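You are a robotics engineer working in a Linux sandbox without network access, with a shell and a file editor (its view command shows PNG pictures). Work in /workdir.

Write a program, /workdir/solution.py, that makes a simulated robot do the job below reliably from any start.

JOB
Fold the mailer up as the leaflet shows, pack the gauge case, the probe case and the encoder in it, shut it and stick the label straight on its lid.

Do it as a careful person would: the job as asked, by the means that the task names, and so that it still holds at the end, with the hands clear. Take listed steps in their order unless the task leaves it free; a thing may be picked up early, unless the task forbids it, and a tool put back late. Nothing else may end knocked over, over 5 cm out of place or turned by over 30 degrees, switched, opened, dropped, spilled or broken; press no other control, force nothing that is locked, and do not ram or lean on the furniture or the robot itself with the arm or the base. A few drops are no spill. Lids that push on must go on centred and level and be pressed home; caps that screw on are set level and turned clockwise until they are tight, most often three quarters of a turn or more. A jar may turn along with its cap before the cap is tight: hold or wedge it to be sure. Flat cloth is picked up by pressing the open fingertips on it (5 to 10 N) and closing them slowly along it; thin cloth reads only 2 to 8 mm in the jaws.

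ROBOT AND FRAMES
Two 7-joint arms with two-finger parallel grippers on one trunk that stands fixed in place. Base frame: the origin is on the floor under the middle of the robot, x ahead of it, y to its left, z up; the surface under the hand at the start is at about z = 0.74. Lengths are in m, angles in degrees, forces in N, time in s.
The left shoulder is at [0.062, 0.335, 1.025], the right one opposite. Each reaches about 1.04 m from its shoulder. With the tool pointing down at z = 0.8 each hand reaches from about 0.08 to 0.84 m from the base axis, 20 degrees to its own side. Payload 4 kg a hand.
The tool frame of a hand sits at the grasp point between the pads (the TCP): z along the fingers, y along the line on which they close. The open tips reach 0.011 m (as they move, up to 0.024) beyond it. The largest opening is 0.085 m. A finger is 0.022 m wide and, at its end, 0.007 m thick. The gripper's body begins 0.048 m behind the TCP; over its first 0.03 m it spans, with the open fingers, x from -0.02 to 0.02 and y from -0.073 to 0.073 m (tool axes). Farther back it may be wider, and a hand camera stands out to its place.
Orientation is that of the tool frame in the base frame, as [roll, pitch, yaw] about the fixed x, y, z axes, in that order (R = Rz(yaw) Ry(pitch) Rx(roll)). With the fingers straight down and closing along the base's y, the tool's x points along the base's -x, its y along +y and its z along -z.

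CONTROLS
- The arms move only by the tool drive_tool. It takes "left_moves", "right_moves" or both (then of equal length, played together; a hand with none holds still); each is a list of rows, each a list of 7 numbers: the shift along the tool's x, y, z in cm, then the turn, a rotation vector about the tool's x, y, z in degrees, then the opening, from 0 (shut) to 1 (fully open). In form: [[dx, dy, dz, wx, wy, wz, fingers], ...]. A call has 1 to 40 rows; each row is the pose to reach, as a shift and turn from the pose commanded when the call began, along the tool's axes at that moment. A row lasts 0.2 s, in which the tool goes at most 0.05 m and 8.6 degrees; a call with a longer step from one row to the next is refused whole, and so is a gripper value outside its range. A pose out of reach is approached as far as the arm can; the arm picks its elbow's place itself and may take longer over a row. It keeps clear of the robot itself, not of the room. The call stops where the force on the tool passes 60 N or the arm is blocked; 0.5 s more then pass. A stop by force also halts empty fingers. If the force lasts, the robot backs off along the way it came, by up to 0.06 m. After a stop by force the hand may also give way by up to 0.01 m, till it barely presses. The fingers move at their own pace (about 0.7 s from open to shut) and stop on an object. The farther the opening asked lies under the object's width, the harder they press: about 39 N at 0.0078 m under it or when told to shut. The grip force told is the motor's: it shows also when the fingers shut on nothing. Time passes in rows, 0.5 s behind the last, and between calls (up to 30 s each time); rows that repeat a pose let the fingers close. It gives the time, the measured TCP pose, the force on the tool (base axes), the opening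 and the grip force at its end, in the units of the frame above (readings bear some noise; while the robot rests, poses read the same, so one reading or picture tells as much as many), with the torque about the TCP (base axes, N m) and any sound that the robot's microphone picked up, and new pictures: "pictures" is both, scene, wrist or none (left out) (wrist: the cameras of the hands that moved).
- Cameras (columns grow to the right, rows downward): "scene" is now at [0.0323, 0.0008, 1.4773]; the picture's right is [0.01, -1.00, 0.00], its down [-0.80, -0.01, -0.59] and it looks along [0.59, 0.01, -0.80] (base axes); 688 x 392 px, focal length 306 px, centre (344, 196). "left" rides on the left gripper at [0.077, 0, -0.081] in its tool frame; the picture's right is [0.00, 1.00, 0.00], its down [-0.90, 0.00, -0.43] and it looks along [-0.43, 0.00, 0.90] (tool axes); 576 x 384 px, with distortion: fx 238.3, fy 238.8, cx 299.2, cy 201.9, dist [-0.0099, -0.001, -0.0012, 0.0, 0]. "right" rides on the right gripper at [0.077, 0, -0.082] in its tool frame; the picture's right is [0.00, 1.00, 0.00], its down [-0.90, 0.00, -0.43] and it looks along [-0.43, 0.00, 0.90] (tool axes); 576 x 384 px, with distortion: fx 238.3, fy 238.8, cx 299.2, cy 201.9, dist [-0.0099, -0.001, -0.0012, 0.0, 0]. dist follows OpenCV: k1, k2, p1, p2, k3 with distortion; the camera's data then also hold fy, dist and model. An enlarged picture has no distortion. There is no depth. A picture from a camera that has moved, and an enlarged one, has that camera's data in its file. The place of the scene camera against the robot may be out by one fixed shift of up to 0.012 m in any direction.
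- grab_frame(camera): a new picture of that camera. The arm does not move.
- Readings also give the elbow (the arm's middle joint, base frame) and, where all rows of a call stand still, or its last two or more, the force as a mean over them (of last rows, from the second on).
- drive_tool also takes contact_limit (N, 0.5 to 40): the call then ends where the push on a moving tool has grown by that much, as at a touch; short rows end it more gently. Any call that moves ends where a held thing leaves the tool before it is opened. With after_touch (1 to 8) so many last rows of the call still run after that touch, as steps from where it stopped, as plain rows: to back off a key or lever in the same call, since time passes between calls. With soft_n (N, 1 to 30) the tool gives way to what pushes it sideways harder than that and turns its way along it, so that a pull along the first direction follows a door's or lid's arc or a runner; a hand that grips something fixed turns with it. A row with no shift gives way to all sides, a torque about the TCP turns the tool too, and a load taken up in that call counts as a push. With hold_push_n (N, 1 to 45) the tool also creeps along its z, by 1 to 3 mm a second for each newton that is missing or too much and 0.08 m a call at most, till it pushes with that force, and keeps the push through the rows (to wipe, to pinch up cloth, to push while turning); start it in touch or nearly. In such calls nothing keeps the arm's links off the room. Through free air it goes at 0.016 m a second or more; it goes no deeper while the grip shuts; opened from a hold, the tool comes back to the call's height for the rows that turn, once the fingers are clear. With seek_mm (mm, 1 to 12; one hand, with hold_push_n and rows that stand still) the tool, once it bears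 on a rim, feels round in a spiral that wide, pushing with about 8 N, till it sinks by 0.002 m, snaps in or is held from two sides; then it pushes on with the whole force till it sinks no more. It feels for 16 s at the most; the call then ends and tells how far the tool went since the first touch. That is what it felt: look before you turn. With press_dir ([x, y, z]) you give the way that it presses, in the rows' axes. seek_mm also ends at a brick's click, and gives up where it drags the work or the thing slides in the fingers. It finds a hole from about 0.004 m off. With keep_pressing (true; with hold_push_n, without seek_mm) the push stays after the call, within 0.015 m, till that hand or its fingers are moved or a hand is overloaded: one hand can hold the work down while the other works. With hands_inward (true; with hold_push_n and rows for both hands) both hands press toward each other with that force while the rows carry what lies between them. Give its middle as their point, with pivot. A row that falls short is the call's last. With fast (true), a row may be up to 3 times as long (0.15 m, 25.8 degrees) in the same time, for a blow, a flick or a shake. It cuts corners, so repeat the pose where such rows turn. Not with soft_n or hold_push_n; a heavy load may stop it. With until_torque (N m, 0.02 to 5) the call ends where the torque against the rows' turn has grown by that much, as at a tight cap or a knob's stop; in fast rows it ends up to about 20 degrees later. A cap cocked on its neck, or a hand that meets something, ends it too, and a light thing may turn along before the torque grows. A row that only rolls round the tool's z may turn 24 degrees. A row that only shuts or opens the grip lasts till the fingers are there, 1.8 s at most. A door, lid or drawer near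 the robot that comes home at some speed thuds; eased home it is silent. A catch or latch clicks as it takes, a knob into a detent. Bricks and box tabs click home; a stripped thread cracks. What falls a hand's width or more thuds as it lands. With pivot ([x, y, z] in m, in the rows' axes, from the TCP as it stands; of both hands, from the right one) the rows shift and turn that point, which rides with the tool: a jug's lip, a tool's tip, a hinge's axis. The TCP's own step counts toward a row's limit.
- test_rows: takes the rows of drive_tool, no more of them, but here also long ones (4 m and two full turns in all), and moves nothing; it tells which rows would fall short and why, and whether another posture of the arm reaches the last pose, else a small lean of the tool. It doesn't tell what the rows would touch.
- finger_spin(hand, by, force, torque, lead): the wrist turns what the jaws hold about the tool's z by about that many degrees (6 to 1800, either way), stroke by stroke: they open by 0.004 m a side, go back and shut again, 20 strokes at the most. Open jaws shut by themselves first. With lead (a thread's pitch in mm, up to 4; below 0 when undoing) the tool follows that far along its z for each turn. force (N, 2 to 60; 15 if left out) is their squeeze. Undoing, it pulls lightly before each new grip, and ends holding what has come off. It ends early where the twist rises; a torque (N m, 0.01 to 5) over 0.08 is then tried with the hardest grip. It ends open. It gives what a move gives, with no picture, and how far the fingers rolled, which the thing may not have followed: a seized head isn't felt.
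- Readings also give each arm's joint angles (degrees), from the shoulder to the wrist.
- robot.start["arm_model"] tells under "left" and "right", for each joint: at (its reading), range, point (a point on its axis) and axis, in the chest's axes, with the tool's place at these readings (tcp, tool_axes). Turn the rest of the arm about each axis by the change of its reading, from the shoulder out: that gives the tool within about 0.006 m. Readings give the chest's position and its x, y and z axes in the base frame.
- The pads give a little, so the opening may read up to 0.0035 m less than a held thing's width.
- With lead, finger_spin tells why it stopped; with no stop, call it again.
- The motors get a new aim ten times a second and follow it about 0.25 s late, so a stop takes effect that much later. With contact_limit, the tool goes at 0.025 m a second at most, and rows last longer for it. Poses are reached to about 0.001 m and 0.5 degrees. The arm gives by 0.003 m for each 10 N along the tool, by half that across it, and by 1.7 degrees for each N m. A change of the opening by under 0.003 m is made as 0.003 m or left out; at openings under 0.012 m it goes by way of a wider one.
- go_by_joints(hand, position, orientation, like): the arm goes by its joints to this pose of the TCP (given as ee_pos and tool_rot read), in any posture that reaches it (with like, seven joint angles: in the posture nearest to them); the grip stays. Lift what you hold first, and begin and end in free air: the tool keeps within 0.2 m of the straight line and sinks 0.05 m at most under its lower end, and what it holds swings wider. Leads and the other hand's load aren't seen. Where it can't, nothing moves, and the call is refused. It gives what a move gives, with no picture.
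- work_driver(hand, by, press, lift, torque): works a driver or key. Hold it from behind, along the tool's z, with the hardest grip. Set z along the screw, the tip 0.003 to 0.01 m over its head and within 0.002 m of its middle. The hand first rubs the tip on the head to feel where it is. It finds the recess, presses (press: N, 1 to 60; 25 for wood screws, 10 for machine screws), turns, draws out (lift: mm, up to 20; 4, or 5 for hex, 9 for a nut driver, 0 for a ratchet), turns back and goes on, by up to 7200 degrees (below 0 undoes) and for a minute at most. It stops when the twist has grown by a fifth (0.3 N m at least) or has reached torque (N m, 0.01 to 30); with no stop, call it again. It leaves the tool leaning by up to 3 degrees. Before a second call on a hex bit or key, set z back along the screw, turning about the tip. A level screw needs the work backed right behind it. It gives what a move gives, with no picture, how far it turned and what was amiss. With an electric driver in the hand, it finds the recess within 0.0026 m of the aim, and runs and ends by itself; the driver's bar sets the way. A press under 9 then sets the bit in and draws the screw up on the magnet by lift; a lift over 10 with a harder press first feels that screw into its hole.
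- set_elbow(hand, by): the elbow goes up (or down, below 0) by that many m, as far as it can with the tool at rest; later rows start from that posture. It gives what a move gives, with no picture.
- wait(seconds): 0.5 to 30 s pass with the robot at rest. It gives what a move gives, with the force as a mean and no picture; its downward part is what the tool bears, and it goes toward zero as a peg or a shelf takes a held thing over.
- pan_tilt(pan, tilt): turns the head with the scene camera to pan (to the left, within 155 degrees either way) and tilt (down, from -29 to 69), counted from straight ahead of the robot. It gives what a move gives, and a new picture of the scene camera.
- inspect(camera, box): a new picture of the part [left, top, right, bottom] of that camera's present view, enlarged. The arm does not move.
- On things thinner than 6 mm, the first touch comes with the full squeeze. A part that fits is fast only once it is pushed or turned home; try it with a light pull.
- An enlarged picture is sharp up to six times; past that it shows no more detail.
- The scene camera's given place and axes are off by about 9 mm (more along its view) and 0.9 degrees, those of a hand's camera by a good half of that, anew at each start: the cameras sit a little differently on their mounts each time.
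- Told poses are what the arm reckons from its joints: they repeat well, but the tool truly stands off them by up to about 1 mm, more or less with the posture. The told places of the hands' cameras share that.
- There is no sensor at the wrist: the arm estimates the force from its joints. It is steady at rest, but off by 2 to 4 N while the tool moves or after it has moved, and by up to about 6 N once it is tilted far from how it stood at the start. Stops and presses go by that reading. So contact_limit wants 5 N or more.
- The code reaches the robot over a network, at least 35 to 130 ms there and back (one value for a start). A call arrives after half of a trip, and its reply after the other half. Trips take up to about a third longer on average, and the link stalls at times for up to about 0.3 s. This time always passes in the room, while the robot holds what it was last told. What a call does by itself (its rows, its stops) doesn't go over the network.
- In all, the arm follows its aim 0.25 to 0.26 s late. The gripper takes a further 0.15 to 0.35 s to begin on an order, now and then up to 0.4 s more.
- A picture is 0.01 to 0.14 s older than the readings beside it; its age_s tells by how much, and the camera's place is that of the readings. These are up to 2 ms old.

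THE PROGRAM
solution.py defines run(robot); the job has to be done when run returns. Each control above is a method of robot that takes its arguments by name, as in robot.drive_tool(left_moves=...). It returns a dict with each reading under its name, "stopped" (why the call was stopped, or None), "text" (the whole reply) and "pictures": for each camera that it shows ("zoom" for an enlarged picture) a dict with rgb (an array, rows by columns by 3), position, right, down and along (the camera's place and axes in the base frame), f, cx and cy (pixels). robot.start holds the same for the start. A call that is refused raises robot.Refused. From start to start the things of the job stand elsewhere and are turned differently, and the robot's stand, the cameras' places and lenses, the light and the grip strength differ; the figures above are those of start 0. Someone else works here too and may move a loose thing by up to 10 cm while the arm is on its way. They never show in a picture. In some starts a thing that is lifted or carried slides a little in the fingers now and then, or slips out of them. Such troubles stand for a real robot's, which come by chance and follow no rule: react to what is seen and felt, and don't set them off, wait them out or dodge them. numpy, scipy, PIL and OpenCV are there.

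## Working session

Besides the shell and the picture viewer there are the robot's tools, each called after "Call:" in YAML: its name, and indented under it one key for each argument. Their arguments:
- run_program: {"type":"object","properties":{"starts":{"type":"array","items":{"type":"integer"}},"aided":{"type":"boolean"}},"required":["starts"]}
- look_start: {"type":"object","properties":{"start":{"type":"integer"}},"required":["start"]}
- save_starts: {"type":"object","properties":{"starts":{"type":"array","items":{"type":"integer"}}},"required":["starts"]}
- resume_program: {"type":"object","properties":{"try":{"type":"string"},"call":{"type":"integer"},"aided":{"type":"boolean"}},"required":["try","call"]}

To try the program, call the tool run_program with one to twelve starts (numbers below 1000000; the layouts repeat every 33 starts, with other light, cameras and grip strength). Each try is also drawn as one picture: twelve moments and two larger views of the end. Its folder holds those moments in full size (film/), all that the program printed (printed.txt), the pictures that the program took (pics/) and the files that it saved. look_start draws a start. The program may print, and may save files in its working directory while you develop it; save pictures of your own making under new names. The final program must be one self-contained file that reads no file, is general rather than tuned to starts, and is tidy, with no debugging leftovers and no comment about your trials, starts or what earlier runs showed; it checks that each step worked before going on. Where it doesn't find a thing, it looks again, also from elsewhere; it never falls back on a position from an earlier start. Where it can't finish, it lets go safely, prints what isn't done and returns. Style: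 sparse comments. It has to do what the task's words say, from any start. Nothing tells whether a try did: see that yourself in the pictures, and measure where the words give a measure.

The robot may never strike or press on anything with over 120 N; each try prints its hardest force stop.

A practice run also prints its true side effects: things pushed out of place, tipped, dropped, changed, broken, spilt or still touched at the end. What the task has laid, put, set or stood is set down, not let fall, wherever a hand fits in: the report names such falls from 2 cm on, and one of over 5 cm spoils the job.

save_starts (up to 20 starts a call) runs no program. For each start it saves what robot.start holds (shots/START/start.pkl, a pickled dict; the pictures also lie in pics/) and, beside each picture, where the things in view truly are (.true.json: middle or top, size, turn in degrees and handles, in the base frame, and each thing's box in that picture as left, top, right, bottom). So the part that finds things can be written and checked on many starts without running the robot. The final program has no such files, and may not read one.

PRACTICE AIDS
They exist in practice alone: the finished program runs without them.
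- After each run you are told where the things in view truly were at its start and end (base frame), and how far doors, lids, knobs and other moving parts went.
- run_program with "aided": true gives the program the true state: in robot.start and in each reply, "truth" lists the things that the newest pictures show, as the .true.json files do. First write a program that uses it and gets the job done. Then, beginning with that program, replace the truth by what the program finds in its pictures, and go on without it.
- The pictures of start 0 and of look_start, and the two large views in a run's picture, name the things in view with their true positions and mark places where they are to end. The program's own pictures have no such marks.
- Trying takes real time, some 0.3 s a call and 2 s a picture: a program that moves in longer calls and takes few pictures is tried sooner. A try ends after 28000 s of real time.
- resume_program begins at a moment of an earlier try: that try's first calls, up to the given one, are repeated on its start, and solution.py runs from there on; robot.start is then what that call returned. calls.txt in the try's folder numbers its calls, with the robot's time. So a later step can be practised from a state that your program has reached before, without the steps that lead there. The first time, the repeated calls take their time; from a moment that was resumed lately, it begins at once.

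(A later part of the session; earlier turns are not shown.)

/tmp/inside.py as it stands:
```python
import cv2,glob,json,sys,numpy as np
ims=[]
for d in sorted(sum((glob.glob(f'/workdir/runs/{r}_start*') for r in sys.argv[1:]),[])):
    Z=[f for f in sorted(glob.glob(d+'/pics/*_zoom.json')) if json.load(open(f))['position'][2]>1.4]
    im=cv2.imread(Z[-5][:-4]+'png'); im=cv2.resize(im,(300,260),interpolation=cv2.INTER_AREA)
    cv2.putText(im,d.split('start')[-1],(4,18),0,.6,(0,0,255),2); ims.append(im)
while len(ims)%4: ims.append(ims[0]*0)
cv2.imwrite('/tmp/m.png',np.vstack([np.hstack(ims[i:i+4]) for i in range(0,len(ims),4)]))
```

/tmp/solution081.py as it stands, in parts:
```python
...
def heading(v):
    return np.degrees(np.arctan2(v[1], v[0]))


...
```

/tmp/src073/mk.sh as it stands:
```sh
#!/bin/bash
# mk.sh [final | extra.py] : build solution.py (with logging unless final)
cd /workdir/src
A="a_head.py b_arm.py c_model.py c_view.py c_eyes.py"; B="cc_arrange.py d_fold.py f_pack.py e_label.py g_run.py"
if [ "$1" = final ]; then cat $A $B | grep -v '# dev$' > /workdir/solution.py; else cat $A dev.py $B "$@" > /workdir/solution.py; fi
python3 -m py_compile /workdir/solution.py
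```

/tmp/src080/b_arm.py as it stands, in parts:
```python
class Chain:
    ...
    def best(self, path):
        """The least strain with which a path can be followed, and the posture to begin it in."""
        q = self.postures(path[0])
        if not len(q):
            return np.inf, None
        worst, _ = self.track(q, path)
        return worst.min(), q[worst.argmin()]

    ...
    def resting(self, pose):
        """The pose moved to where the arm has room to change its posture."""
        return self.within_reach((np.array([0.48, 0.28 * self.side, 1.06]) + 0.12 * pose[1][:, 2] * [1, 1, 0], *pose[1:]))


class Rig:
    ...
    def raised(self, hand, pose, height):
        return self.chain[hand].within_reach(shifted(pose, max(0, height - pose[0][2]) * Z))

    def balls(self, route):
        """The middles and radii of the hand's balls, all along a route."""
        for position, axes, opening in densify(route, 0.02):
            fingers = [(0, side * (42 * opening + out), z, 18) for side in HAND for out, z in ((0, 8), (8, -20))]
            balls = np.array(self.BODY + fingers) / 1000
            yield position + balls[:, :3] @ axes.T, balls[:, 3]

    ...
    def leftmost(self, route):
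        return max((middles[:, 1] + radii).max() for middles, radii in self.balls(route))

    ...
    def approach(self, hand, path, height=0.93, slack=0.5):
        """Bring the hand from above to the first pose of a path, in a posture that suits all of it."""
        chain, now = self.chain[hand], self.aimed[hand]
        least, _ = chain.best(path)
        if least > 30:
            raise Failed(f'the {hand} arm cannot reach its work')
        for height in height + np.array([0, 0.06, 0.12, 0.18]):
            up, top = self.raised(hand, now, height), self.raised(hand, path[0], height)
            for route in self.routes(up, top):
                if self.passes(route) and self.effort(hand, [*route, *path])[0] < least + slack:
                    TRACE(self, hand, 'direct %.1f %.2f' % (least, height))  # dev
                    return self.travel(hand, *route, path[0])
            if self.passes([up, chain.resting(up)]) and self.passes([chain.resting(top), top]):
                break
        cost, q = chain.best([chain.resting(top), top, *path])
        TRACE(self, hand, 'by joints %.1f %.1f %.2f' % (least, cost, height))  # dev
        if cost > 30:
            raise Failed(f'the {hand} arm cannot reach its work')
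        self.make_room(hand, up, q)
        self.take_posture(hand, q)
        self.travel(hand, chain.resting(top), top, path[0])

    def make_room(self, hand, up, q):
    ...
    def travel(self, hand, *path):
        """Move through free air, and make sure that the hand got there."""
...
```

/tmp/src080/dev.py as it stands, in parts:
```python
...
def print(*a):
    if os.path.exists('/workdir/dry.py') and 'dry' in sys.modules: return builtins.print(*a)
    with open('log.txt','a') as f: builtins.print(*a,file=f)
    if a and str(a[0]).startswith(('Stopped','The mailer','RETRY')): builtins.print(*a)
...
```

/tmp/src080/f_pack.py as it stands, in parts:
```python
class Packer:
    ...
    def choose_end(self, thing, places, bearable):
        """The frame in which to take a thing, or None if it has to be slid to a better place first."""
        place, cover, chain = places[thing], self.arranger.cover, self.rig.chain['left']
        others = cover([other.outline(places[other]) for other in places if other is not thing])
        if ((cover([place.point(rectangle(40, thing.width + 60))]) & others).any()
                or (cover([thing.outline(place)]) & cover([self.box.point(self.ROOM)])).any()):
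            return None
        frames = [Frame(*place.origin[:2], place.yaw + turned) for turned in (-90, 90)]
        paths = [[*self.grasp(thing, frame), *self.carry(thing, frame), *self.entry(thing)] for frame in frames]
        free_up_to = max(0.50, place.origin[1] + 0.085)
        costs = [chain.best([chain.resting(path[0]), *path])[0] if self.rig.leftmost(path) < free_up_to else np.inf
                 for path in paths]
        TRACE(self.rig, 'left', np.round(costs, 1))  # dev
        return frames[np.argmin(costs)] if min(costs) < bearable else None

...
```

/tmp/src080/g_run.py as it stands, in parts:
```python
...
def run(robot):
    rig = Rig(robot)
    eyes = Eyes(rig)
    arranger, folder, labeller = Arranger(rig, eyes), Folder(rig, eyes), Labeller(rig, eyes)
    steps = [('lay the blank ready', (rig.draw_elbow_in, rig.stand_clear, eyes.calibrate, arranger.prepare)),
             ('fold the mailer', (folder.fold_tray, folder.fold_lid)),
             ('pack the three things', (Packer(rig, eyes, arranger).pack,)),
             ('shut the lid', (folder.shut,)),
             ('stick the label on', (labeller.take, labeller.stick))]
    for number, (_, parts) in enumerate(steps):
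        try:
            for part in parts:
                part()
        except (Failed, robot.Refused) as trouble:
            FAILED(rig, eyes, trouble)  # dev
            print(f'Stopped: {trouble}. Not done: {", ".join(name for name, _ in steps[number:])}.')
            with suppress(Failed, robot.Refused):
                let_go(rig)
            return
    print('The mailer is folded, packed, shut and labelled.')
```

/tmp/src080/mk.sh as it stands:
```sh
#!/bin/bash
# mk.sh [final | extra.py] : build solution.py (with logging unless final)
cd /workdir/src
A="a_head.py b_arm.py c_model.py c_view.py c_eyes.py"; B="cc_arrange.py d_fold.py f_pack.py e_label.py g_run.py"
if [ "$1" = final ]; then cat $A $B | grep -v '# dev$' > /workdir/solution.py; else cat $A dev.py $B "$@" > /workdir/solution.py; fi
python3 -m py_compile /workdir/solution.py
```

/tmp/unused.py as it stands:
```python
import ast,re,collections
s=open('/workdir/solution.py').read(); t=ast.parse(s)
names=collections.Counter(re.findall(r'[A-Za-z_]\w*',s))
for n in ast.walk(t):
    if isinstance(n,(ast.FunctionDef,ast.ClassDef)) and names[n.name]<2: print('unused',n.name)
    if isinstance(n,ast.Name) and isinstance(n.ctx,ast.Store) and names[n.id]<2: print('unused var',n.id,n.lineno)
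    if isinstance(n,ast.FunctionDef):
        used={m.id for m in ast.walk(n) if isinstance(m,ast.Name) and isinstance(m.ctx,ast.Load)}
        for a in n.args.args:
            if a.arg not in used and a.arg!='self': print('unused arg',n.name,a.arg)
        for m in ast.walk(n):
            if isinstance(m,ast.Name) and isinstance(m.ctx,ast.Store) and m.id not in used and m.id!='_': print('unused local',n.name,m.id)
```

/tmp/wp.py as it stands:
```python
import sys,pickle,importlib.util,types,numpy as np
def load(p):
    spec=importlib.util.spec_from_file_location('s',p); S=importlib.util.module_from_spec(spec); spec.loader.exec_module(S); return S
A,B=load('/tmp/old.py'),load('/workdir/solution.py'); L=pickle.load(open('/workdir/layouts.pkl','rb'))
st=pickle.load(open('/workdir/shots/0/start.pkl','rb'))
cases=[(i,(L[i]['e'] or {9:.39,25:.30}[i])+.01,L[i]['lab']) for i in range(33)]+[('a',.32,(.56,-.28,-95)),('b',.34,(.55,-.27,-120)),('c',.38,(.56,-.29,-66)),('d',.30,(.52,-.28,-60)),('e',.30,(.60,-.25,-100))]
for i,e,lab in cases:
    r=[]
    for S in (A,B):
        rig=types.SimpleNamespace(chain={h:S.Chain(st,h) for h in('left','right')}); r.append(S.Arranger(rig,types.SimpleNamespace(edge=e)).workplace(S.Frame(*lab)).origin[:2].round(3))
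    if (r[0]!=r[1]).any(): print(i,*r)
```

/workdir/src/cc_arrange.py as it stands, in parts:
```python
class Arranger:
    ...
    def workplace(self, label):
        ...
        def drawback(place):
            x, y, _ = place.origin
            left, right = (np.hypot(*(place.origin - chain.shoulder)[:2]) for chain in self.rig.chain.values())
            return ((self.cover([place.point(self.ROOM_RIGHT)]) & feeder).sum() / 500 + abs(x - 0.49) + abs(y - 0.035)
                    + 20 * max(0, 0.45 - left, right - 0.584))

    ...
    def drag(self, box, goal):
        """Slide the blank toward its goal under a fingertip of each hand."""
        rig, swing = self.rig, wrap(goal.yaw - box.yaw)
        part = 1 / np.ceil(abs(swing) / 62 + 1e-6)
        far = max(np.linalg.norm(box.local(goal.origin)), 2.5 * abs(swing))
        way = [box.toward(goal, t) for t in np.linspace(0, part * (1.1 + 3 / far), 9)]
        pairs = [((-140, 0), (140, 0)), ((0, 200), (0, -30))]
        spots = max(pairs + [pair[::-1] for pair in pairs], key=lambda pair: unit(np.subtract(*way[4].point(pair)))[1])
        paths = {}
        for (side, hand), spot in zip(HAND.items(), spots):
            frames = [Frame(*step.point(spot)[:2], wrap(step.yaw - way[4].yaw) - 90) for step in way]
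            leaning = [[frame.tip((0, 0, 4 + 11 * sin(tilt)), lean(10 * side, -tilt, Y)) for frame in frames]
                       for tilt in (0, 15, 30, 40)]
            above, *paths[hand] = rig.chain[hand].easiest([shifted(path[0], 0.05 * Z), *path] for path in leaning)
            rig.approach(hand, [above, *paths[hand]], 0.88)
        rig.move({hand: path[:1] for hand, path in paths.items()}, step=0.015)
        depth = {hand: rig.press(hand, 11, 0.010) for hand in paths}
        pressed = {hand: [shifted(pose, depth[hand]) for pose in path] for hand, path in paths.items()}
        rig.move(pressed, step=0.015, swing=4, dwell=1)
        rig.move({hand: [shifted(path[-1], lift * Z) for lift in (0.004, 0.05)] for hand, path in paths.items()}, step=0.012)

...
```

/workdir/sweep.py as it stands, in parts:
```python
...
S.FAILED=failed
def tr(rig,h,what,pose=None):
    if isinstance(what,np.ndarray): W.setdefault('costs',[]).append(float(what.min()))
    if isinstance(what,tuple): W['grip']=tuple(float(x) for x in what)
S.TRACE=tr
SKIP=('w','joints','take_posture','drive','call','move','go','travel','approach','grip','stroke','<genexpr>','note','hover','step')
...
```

```bash
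cd /workdir/src; python3 - <<'EOF'
import sys; sys.path.insert(0,'/tmp'); from sub import sub
sub('cc_arrange.py','20 * max(0, 0.45 - left, right - 0.584))','20 * max(0, 0.42 - x, 0.45 - left, right - 0.584))')
EOF
./mk.sh; cd ..; python3 /tmp/wp.py; (OMP_NUM_THREADS=1 timeout 550 python3 sweep.py "[2,16,47,*range(60,90)]" > /tmp/sw1.txt 2>&1 &) ; OMP_NUM_THREADS=1 timeout 550 python3 sweep.py "range(90,120)" > /tmp/sw2.txt 2>&1; sleep 5; cat /tmp/sw1.txt /tmp/sw2.txt | sed "s/'//g; s/take:elb: 4[456],\? \?//; s/roll_side:elb: 44,\? \?//; s/{}//" | grep "{\|Stopped" | cut -c1-300; cat /tmp/sw1.txt /tmp/sw2.txt | wc -l
```

```text
32 [0.463 0.08 ] [0.463 0.085]
a [0.375 0.08 ] [0.44 0.09]
b [0.395 0.08 ] [0.44 0.09]
c [0.435 0.08 ] [0.44 0.09]
d [0.355 0.08 ] [0.42 0.06]
e [0.38  0.035] [0.42 0.06]
2 e0.34 lab 0.55 -0.27 -120 yaw -135 box 0.44 0.09 s1 j23 1.3 [2.1, 1.7, 2.1] cpu18 {fold_front_wall:elb: 45, }
16 e0.32 lab 0.56 -0.28 -95 yaw -81 box 0.44 0.08 s3 j23 2.0 [1.3, 351.7, 1.0, 128.5, 1.0] cpu25 {fold_front_wall:elb: 45}
47 e0.38 lab 0.56 -0.29 -66 yaw -105 box 0.44 0.10 s0 j19 2.1 [1.8, 1.3, 1.7] cpu25 {crack_back_crease:rstrain: 4, fold_front_wall:JE: 47, fold_front_wall:elb: 47, fold_front_wall:lstrain: 4, stand_clear:rmiss: 10}
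60 e0.36 lab 0.58 -0.31 -126 yaw -94 box 0.47 0.08 s1 j27 0.3 [0.7, 0.5, 0.5] cpu22 {fold_front_wall:elb: 44}
61 e0.33 lab 0.66 -0.31 -80 yaw -102 box 0.43 0.03 s1 j21 0.7 [1.6, 1.2, 1.2] cpu24 {make_room:lstrain: 9, fold_ear:elb: 49, fold_ear:lstrain: 5, make_room:elb: 49, }
66 e0.30 lab 0.71 -0.30 -112 yaw -92 box 0.42 0.03 s3 j24 1.1 [1.1, 1.1, 20923.3, 1.1] cpu25 {calibrate:JE: 46, calibrate:elb: 46, crack_back_crease:Jlow: 7, }
67 e0.37 lab 0.52 -0.36 -104 yaw -111 box 0.47 0.08 s2 j20 2.1 [0.6, 273.7, 0.9, 0.7] cpu19 {fold_front_wall:elb: 45}
68 e0.40 lab 0.57 -0.45 -69 yaw -139 box 0.49 0.03 s2 j26 2.4 [0.1, 0.5, 0.1] cpu26 {stick:rstrain: 8}
70 e0.36 lab 0.70 -0.41 -52 yaw -139 box 0.47 0.03 s3 j27 1.9 [0.3, 0.6, 0.2] cpu25 {stand_clear:wallH: 32}
72 e0.43 lab 0.56 -0.44 -119 yaw -135 box 0.48 0.05 s1 j24 1.3 [0.3, 0.4, 0.2] cpu27 {make_room:lstrain: 720, make_room:llimit7: 26}
73 e0.36 lab 0.76 -0.27 -50 yaw -84 box 0.48 0.03 s3 j25 1.1 [0.4, 1.5, 0.3] cpu25 {stand_clear:rmiss: 4}
74 e0.44 lab 0.72 -0.31 -75 yaw -80 box 0.51 0.03 s1 j21 0.2 [1.1, 0.9, 0.1] cpu25 {stand_clear:wallH: 50}
76 e0.39 lab 0.55 -0.33 -70 yaw -99 box 0.47 0.07 s1 j20  [500.0, 0.6, 2.5] cpu18 {fold_front_wall:elb: 45, slide:elb: 45} [pack, take, approach] Stopped: the left arm cannot reach its work. Not done: pack the three things, shut the lid, stick the label on.
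77 e0.33 lab 0.64 -0.48 -91 yaw -104 box 0.46 0.04 s1 j27 2.0 [0.4, 1.0, 0.4] cpu25 {make_room:lstrain: 9}
78 e0.37 lab 0.76 -0.35 -62 yaw -114 box 0.49 0.03 s1 j23 1.3 [0.1, 0.2, 2.1] cpu27 {make_room:lstrain: 11, stand_clear:rmiss: 4}
91 e0.36 lab 0.66 -0.45 -62 yaw -123 box 0.48 0.03 s2 j24 2.4 [18245.1, 0.2, 0.5, 0.2] cpu25 {stick:rstrain: 6}
92 e0.40 lab 0.53 -0.46 -112 yaw -85 box 0.49 0.04 s2 j25 1.5 [0.2, 106.5, 0.3, 0.5] cpu27 {stand_clear:elb: 45}
94 e0.38 lab 0.55 -0.45 -102 yaw -58 box 0.50 0.03 s2 j25 1.2 [0.1, 0.2, 0.3] cpu26 {make_room:lstrain: 9}
99 e0.38 lab 0.67 -0.36 -52 yaw -95 box 0.49 0.03 s2 j25 1.7 [0.1, 0.3, 184.5, 0.1] cpu25 {roll_side:elb: 45}
101 e0.45 lab 0.68 -0.28 -81 yaw -92 box 0.49 0.04 s1 j29 0.1 [10.2, 0.1, 0.5, 0.7] cpu29 {fold_ear:feeder: 7}
102 e0.33 lab 0.62 -0.27 -104 yaw -44 box 0.41 0.06 s5 j31 0.6 [2.8, 2.8, 4.6, 3.8, 3.9, 3.4, 3.3, 3.3] cpu32 {fold_front_wall:elb: 44, take:elb: 47, stow:elb: 44}
104 e0.31 lab 0.63 -0.28 -63 yaw -133 box 0.42 0.03 s3 j29 1.7 [1.5, 4.7, 1.1, 1.2] cpu30 {fold_ear:feeder: 1, }
107 e0.34 lab 0.56 -0.47 -56 yaw -120 box 0.46 0.04 s2 j27 2.1 [19479.9, 0.5, 0.4, 0.5] cpu28 {stand_clear:wallH: 50}
110 e0.45 lab 0.72 -0.30 -88 yaw -83 box 0.50 0.03 s1 j28 0.1 [17555.2, 0.1, 1.0, 0.9] cpu28 {make_room:lstrain: 9}
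43
```

```bash
cd /workdir; cat > /tmp/dbg.py <<'EOF'
import sys,re
s=open('/workdir/sweep.py').read()
s=s.replace("def tr(rig,h,what,pose=None):\n","def tr(rig,h,what,pose=None):\n    builtins.print('   T',[x.name for x in traceback.extract_stack()[2:-1] if x.name not in SKIP][-3:],h,what,rig.aimed[h][0].round(2),round(S.heading(rig.aimed[h][1][:,0])),np.round(rig.state[h+'_joint angles']).astype(int).tolist(),[(f.origin[:2].round(2).tolist(),round(f.yaw)) for f in W['T'].values()] if isinstance(what,np.ndarray) else '')\n")
exec(s)
EOF
(V=1 OMP_NUM_THREADS=1 python3 /tmp/dbg.py "[76]" 2>&1 | tail -12 | cut -c1-260 > /tmp/a.txt &) ; V=1 OMP_NUM_THREADS=1 python3 /tmp/dbg.py "[72]" 2>&1 | grep -B4 -A3 limit7 | cut -c1-260 | head -30; cat /tmp/a.txt
```

```text
   T ['run', 'prepare', 'drag'] left by joints 0.2 1.5 0.88 [0.42 0.36 1.1 ] -95 [17, 6, 26, 90, -3, 84, 104] 
   T ['run', 'prepare', 'drag'] right direct 0.0 0.88 [ 0.42 -0.36  1.1 ] 0 [3, 6, 9, 90, -1, 84, 6] 
   T ['run', 'prepare', 'stand_clear'] left by joints 0.0 0.0 0.95 [0.45 0.18 0.82] 28 [53, 31, 39, 129, 118, -17, -170] 
lstrain 104 ['run', 'prepare', 'stand_clear', 'make_room'] ([0.45, 0.18, 0.86], 28, [63, 27, 53, 126, 132, -25, -182], [0.16, 0.16, 1.4])
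llimit7 9 ['run', 'prepare', 'stand_clear', 'make_room'] ([0.45, 0.18, 0.86], 28, [63, 27, 53, 126, 132, -25, -182], [0.16, 0.16, 1.4])
lstrain 374 ['run', 'prepare', 'stand_clear', 'make_room'] ([0.45, 0.18, 0.91], 28, [72, 24, 64, 123, 142, -33, -191], [0.12, 0.17, 1.41])
llimit7 18 ['run', 'prepare', 'stand_clear', 'make_room'] ([0.45, 0.18, 0.91], 28, [72, 24, 64, 123, 142, -33, -191], [0.12, 0.17, 1.41])
lstrain 720 ['run', 'prepare', 'stand_clear', 'make_room'] ([0.45, 0.18, 0.95], 28, [81, 20, 73, 119, 151, -40, -199], [0.09, 0.18, 1.42])
llimit7 26 ['run', 'prepare', 'stand_clear', 'make_room'] ([0.45, 0.18, 0.95], 28, [81, 20, 73, 119, 151, -40, -199], [0.09, 0.18, 1.42])
lstrain 660 ['run', 'prepare', 'stand_clear', 'make_room'] ([0.47, 0.21, 0.98], 28, [78, 18, 75, 115, 154, -45, -198], [0.1, 0.2, 1.42])
llimit7 25 ['run', 'prepare', 'stand_clear', 'make_room'] ([0.47, 0.21, 0.98], 28, [78, 18, 75, 115, 154, -45, -198], [0.1, 0.2, 1.42])
lstrain 574 ['run', 'prepare', 'stand_clear', 'make_room'] ([0.48, 0.23, 1.0], 28, [75, 17, 76, 110, 156, -50, -196], [0.1, 0.21, 1.43])
llimit7 23 ['run', 'prepare', 'stand_clear', 'make_room'] ([0.48, 0.23, 1.0], 28, [75, 17, 76, 110, 156, -50, -196], [0.1, 0.21, 1.43])
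lstrain 466 ['run', 'prepare', 'stand_clear', 'make_room'] ([0.5, 0.25, 1.03], 28, [70, 16, 76, 105, 157, -55, -193], [0.11, 0.22, 1.43])
llimit7 20 ['run', 'prepare', 'stand_clear', 'make_room'] ([0.5, 0.25, 1.03], 28, [70, 16, 76, 105, 157, -55, -193], [0.11, 0.22, 1.43])
lstrain 351 ['run', 'prepare', 'stand_clear', 'make_room'] ([0.52, 0.28, 1.06], 28, [64, 17, 75, 99, 156, -61, -191], [0.12, 0.22, 1.43])
llimit7 18 ['run', 'prepare', 'stand_clear', 'make_room'] ([0.52, 0.28, 1.06], 28, [64, 17, 75, 99, 156, -61, -191], [0.12, 0.22, 1.43])
   T ['run', 'prepare', 'stand_clear'] right direct 0.0 0.95 [ 0.49 -0.1   0.82] 26 [13, 41, -14, 96, -2, 44, 3] 
   T ['run', 'prepare', 'clear'] left [] [0.42 0.36 1.1 ] -2 [-18, 7, -15, 89, 2, 84, 5] 
   T ['fold_tray', 'pry_front_wall', 'hold'] left direct 0.0 0.93 [0.42 0.36 1.1 ] -2 [-18, 7, -15, 89, 2, 84, 5] 
--
   T ['run', 'stick', 'stand_clear'] left direct 0.0 0.95 [ 0.45 -0.01  0.86] 87 [28, 34, -2, 102, -31, 38, -93] 
   T ['run', 'stick', 'stand_clear'] right direct 0.0 0.95 [ 0.41 -0.13  0.95] -93 [4, 28, -71, 136, -92, -68, -46] 
   T ['run', 'stick', 'lo'] left direct 0.0 0.95 [0.42 0.36 1.1 ] 87 [10, 6, 17, 90, -2, 84, -80] 
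   T ['run', 'stick', 'stand_clear'] left direct 0.0 0.95 [0.5  0.03 0.94] 87 [24, 31, 3, 91, -28, 55, -93] 
72 e0.43 lab 0.56 -0.44 -119 yaw -135 box 0.48 0.05 s1 j24 1.3 [0.3, 0.4, 0.2] cpu21 {'make_room:lstrain': 720, 'make_room:llimit7': 26}
elb 45 ['run', 'pack', 'slide'] ([0.79, 0.49, 0.79], -78, [-18, 59, -12, 66, 18, 32, 79], [0.4, 0.45, 1.24])
elb 45 ['run', 'pack', 'slide'] ([0.8, 0.49, 0.78], -78, [-18, 60, -12, 65, 18, 32, 79], [0.41, 0.45, 1.23])
elb 45 ['run', 'pack', 'slide'] ([0.8, 0.49, 0.78], -78, [-18, 60, -12, 65, 18, 32, 79], [0.41, 0.45, 1.23])
   T ['run', 'pack', 'stand_clear'] left direct 0.0 0.95 [0.61 0.36 0.84] -78 [0, 34, 0, 110, 23, 13, 57] 
   T ['run', 'pack', 'choose_end'] left [8.  0.6] [0.42 0.36 1.1 ] -78 [-19, 7, -16, 89, 2, 84, 81] [([0.62, 0.36], -49), ([0.74, 0.42], 120), ([0.59, 0.56], -100)]
   T ['run', 'pack', 'take'] left direct 0.5 0.90 [0.42 0.36 1.1 ] -78 [-19, 7, -16, 89, 2, 84, 81] 
   T ['run', 'pack', 'take'] left gap 42.0 [0.62 0.36 0.77] -49 [0, 58, -6, 67, 17, 66, 37] 
   T ['run', 'pack', 'stand_clear'] left direct 0.0 0.95 [0.41 0.27 0.87] -179 [-14, 18, -34, 135, 54, 19, 112] 
   T ['run', 'pack', 'choose_end'] left [2.5 inf] [0.42 0.36 1.1 ] -89 [-41, 10, -43, 88, 7, 84, 86] [([0.74, 0.42], 120), ([0.59, 0.56], -100)]
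   T ['run', 'let_go', 'stand_clear'] left direct 0.0 0.95 [0.42 0.36 1.2 ] -89 [-39, 11, -44, 69, 8, 103, 86] 
   T ['run', 'let_go', 'stand_clear'] right direct 0.0 0.95 [ 0.42 -0.36  1.2 ] -89 [-49, 15, -62, 69, 13, 104, -98] 
76 e0.39 lab 0.55 -0.33 -70 yaw -99 box 0.47 0.07 s1 j20  [500.0, 0.6, 2.5] cpu19 {'fold_front_wall:elb': 45, 'slide:elb': 45} ['pack', 'take', 'approach'] Stopped: the left arm cannot reach its work. Not done: pack the three things, shut the lid, stick the la
```

```bash
cd /workdir/src; python3 - <<'EOF'
import sys; sys.path.insert(0,'/tmp'); from sub import sub
sub('b_arm.py','''    def balls(self, route):''','''    def from_rest(self, hand, path, height):
        """A path with the way to it from the resting place, over this height."""
        top = self.raised(hand, path[0], height)
        return [self.chain[hand].resting(top), top, *path]

    def balls(self, route):''')
sub('b_arm.py','''        cost, q = chain.best([chain.resting(top), top, *path])
''','''        path = self.from_rest(hand, path, height)
        cost, q = chain.best(path)
''')
sub('b_arm.py','''        self.travel(hand, chain.resting(top), top, path[0])
''','''        self.travel(hand, *path[:3])
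''')
sub('f_pack.py','''        costs = [chain.best([chain.resting(path[0]), *path])[0] if self.rig.leftmost(path) < free_up_to else np.inf
                 for path in paths]''','''        costs = [chain.best(self.rig.from_rest('left', path, 0.90))[0] if self.rig.leftmost(path) < free_up_to else np.inf
                 for path in paths]''')
sub('cc_arrange.py','''            rig.approach(hand, [above, *paths[hand]], 0.88)
''','''            rig.approach(hand, [above, *paths[hand], rig.raised(hand, paths[hand][-1], 0.95)], 0.88)
''')
EOF
./mk.sh; cd ..; cat > /tmp/swshow.sh <<'EOF'
cat "$@" | sed "s/'//g; s/[a-z_]*:elb: 4[456],\? \?//g; s/make_room:lstrain: \([0-9]\|1[0-9]\)\b,\? \?//; s/stand_clear:wallH: \(32\|50\),\? \?//; s/{}//; s/\[[0-9., ]*\] cpu[0-9]*//" | grep "{\|Stopped\|Error" | cut -c1-260; cat "$@" | wc -l
EOF
(OMP_NUM_THREADS=1 python3 sweep.py "[72,76,*range(3300,3333),*range(120,150)]" > /tmp/sw1.txt 2>&1 &) ; OMP_NUM_THREADS=1 python3 sweep.py "range(150,215)" > /tmp/sw2.txt 2>&1; sleep 45; bash /tmp/swshow.sh /tmp/sw1.txt /tmp/sw2.txt
```

```text
Still running in the background as job /tmp/bash_jobs.1000/9637e5ef89e2 (pid 12310).
```

```bash
cd /workdir; sleep 60; bash /tmp/swshow.sh /tmp/sw1.txt /tmp/sw2.txt
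```

```text
3303 e0.33 lab 0.47 -0.49 -93 yaw -121 box 0.45 0.04 s3 j29 2.7  {calibrate:JE: 45, take:Jlow: 9}
3327 e0.38 lab 0.77 -0.23 -54 yaw -63 box 0.48 0.05 s1 j27 1.2  {stand_clear:wallH: 58, }
3330 e0.32 lab 0.51 -0.38 -85 yaw 162 box 0.43 0.04 s0 j25 2.3  {take:wallH: 76, stand_clear:rmiss: 9}
121 e0.40 lab 0.61 -0.27 -82 yaw -109 box 0.46 0.08 s2 j23 1.2  {fold_ear:feeder: 4}
125 e0.39 lab 0.72 -0.43 -93 yaw -136 box 0.49 0.03 s1 j24 0.4  {stand_clear:rmiss: 4}
130 e0.37 lab 0.52 -0.41 -96 yaw -99 box 0.49 0.04 s1 j25 1.9  {stand_clear:rmiss: 5}
131 e0.43 lab 0.66 -0.27 -79 yaw -90 box 0.48 0.06 s1 j26 0.2  {fold_ear:feeder: 13, }
132 e0.37 lab 0.61 -0.37 -120 yaw -80 box 0.49 0.04 s2 j23 0.5  {stand_clear:rmiss: 4}
144 e0.43 lab 0.59 -0.32 -58 yaw -120 box 0.50 0.06 s1 j27 2.0  {fold_ear:feeder: 13, }
151 e0.37 lab 0.63 -0.49 -53 yaw -61 box 0.48 0.04 s2 j25 2.3  {take:wallH: 60, stick:rstrain: 4}
154 e0.42 lab 0.61 -0.24 -88 yaw -140 box 0.47 0.08 s0 j18 1.2  {fold_ear:feeder: 20, take:wallH: 61}
156 e0.36 lab 0.61 -0.46 -66 yaw -86 box 0.48 0.03 s1 j28 2.5  {stick:rstrain: 9}
174 e0.33 lab 0.50 -0.48 -78 yaw -73 box 0.44 0.03 s0 j23 2.2  {take:wallH: 98, }
175 e0.38 lab 0.51 -0.40 -52 yaw -92 box 0.50 0.07 s1 j26 2.1  {stick:rstrain: 5}
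182 e0.33 lab 0.54 -0.37 -104 yaw -119 box 0.42 0.02 s2 j24 1.8  {fold_ear:elb: 49, fold_ear:lstrain: 5, make_room:elb: 49, }
205 e0.46 lab 0.60 -0.48 -57 yaw -61 box 0.51 0.02 s2 j25 2.8  {stick:rlimit4: 3, stick:rstrain: 22}
207 e0.30 lab 0.64 -0.47 -86 yaw -101 box 0.41 0.04 s2 j25 1.9  {calibrate:JE: 46, }
211 e0.32 lab 0.63 -0.31 -115 yaw -129 box 0.42 0.03 s2 j28 0.3  {bend_tuck:rstrain: 7, crease_tuck:Jlow: 7}
213 e0.36 lab 0.57 -0.25 -56 yaw -66 box 0.44 0.08 s0 j22 1.4  {crack_back_crease:rstrain: 4, fold_front_wall:JE: 45, fold_front_wall:elb: 47, fold_ear:feeder: 20}
214 e0.32 lab 0.54 -0.28 -82 yaw -101 box 0.44 0.10 s1 j20 1.7  {take:wallH: 75, }
130
```

```bash
cd /workdir; cat > /tmp/moves.py <<'EOF'
import pickle,glob,sys,numpy as np,os
for run in sorted(glob.glob('runs/0[678]*_start*')):
    fs=sorted(glob.glob(run+'/d*.pkl'))
    if len(fs)<40: continue
    last={}; out=[]
    for f in fs:
        d=pickle.load(open(f,'rb'))
        for n in('gauge case','probe case','encoder','label feeder','mailer'):
            t=d['truth'].get(n)
            if not t: continue
            p=np.array(t['centre'][:2])
            if n in last:
                m=np.linalg.norm(p-last[n][0])
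                if n in('mailer','label feeder'):
                    if m>.02 and (n!='mailer' or d['tag'] not in('prepare',)): out.append(f"{n[:3]}{1000*m:.0f}@{d['tag']}")
                elif m>.01 and d['tag'] not in('carried','contents') and last[n][1]!='carried': out.append(f"{n[0]}{1000*m:.0f}@{d['tag'][:4]}")
            last[n]=(p,d['tag'])
    print(run[5:].replace('_start',':'),*out,end=' | ')
EOF
python3 /tmp/moves.py | sed 's/@prep//g'
```

```text
063:13 e69 g51@thin g431@thin p509@thin e378@run | 064:17 p110 g34 e271 | 064:4 g58 | 064:6 g110 e35 | 064:7 p170 g146 e273 e20 | 065:0 p198 | 065:1 p197 g65 e210 | 065:2 p76 g81 | 065:3 g63 p306 e289 | 065:5 | 065:8 | 066:10 e66 p158 | 066:12 p157 | 066:14 e28 g119 p322 | 066:8 | 066:9 p96 e161 | 067:11 g34 p53 e167 | 067:15 g102 p200 e136 e78 | 067:16 p269 e83 e130 g36 | 067:17 e307 p125 g66 | 067:18 g55 e275 | 067:8 | 071:17 e326 p132 g23 | 071:19 e112 | 071:4 g58 | 071:6 g112 e33 | 072:40 p164 g147 e286 | 072:42 p98 e161 | 072:46 e61 | 072:49 p270 e172 g34 | 079:35 p102 g190 | 079:50 p95 e424 g21 | 079:51 g54 e293 | 079:53 p76 g93 e109 | 079:57 | 080:28 g150 p91 | 080:59 g65 p129 e100 | 080:60 e112 | 080:61 g148 p96 | 080:62 p195 | 080:63 | 
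```

```bash
cd /workdir/src; python3 - <<'EOF'
import sys; sys.path.insert(0,'/tmp'); from sub import sub
sub('g_run.py','except (Failed, robot.Refused) as trouble:','except Exception as trouble:')
EOF
./mk.sh final; cd ..; python3 /tmp/unused.py; awk 'length>130' solution.py; grep -n "dev\|TRACE\|SHARES\|FITTED\|STEP\|open(\|truth" solution.py; grep -n "#\|print" solution.py; cp solution.py /tmp/solution082.py; rm -rf /tmp/src082; cp -r src /tmp/src082
```

```text
180:    # Balls (x, y, z, radius in mm, tool axes) that make up the hand and wrist behind the fingers.
1038:    # Holds: the hand, its place on the mailer, its axes and the height from which it comes.
1697:            print(f'Stopped: {trouble}. Not done: {", ".join(name for name, _ in steps[number:])}.')
1701:    print('The mailer is folded, packed, shut and labelled.')
```

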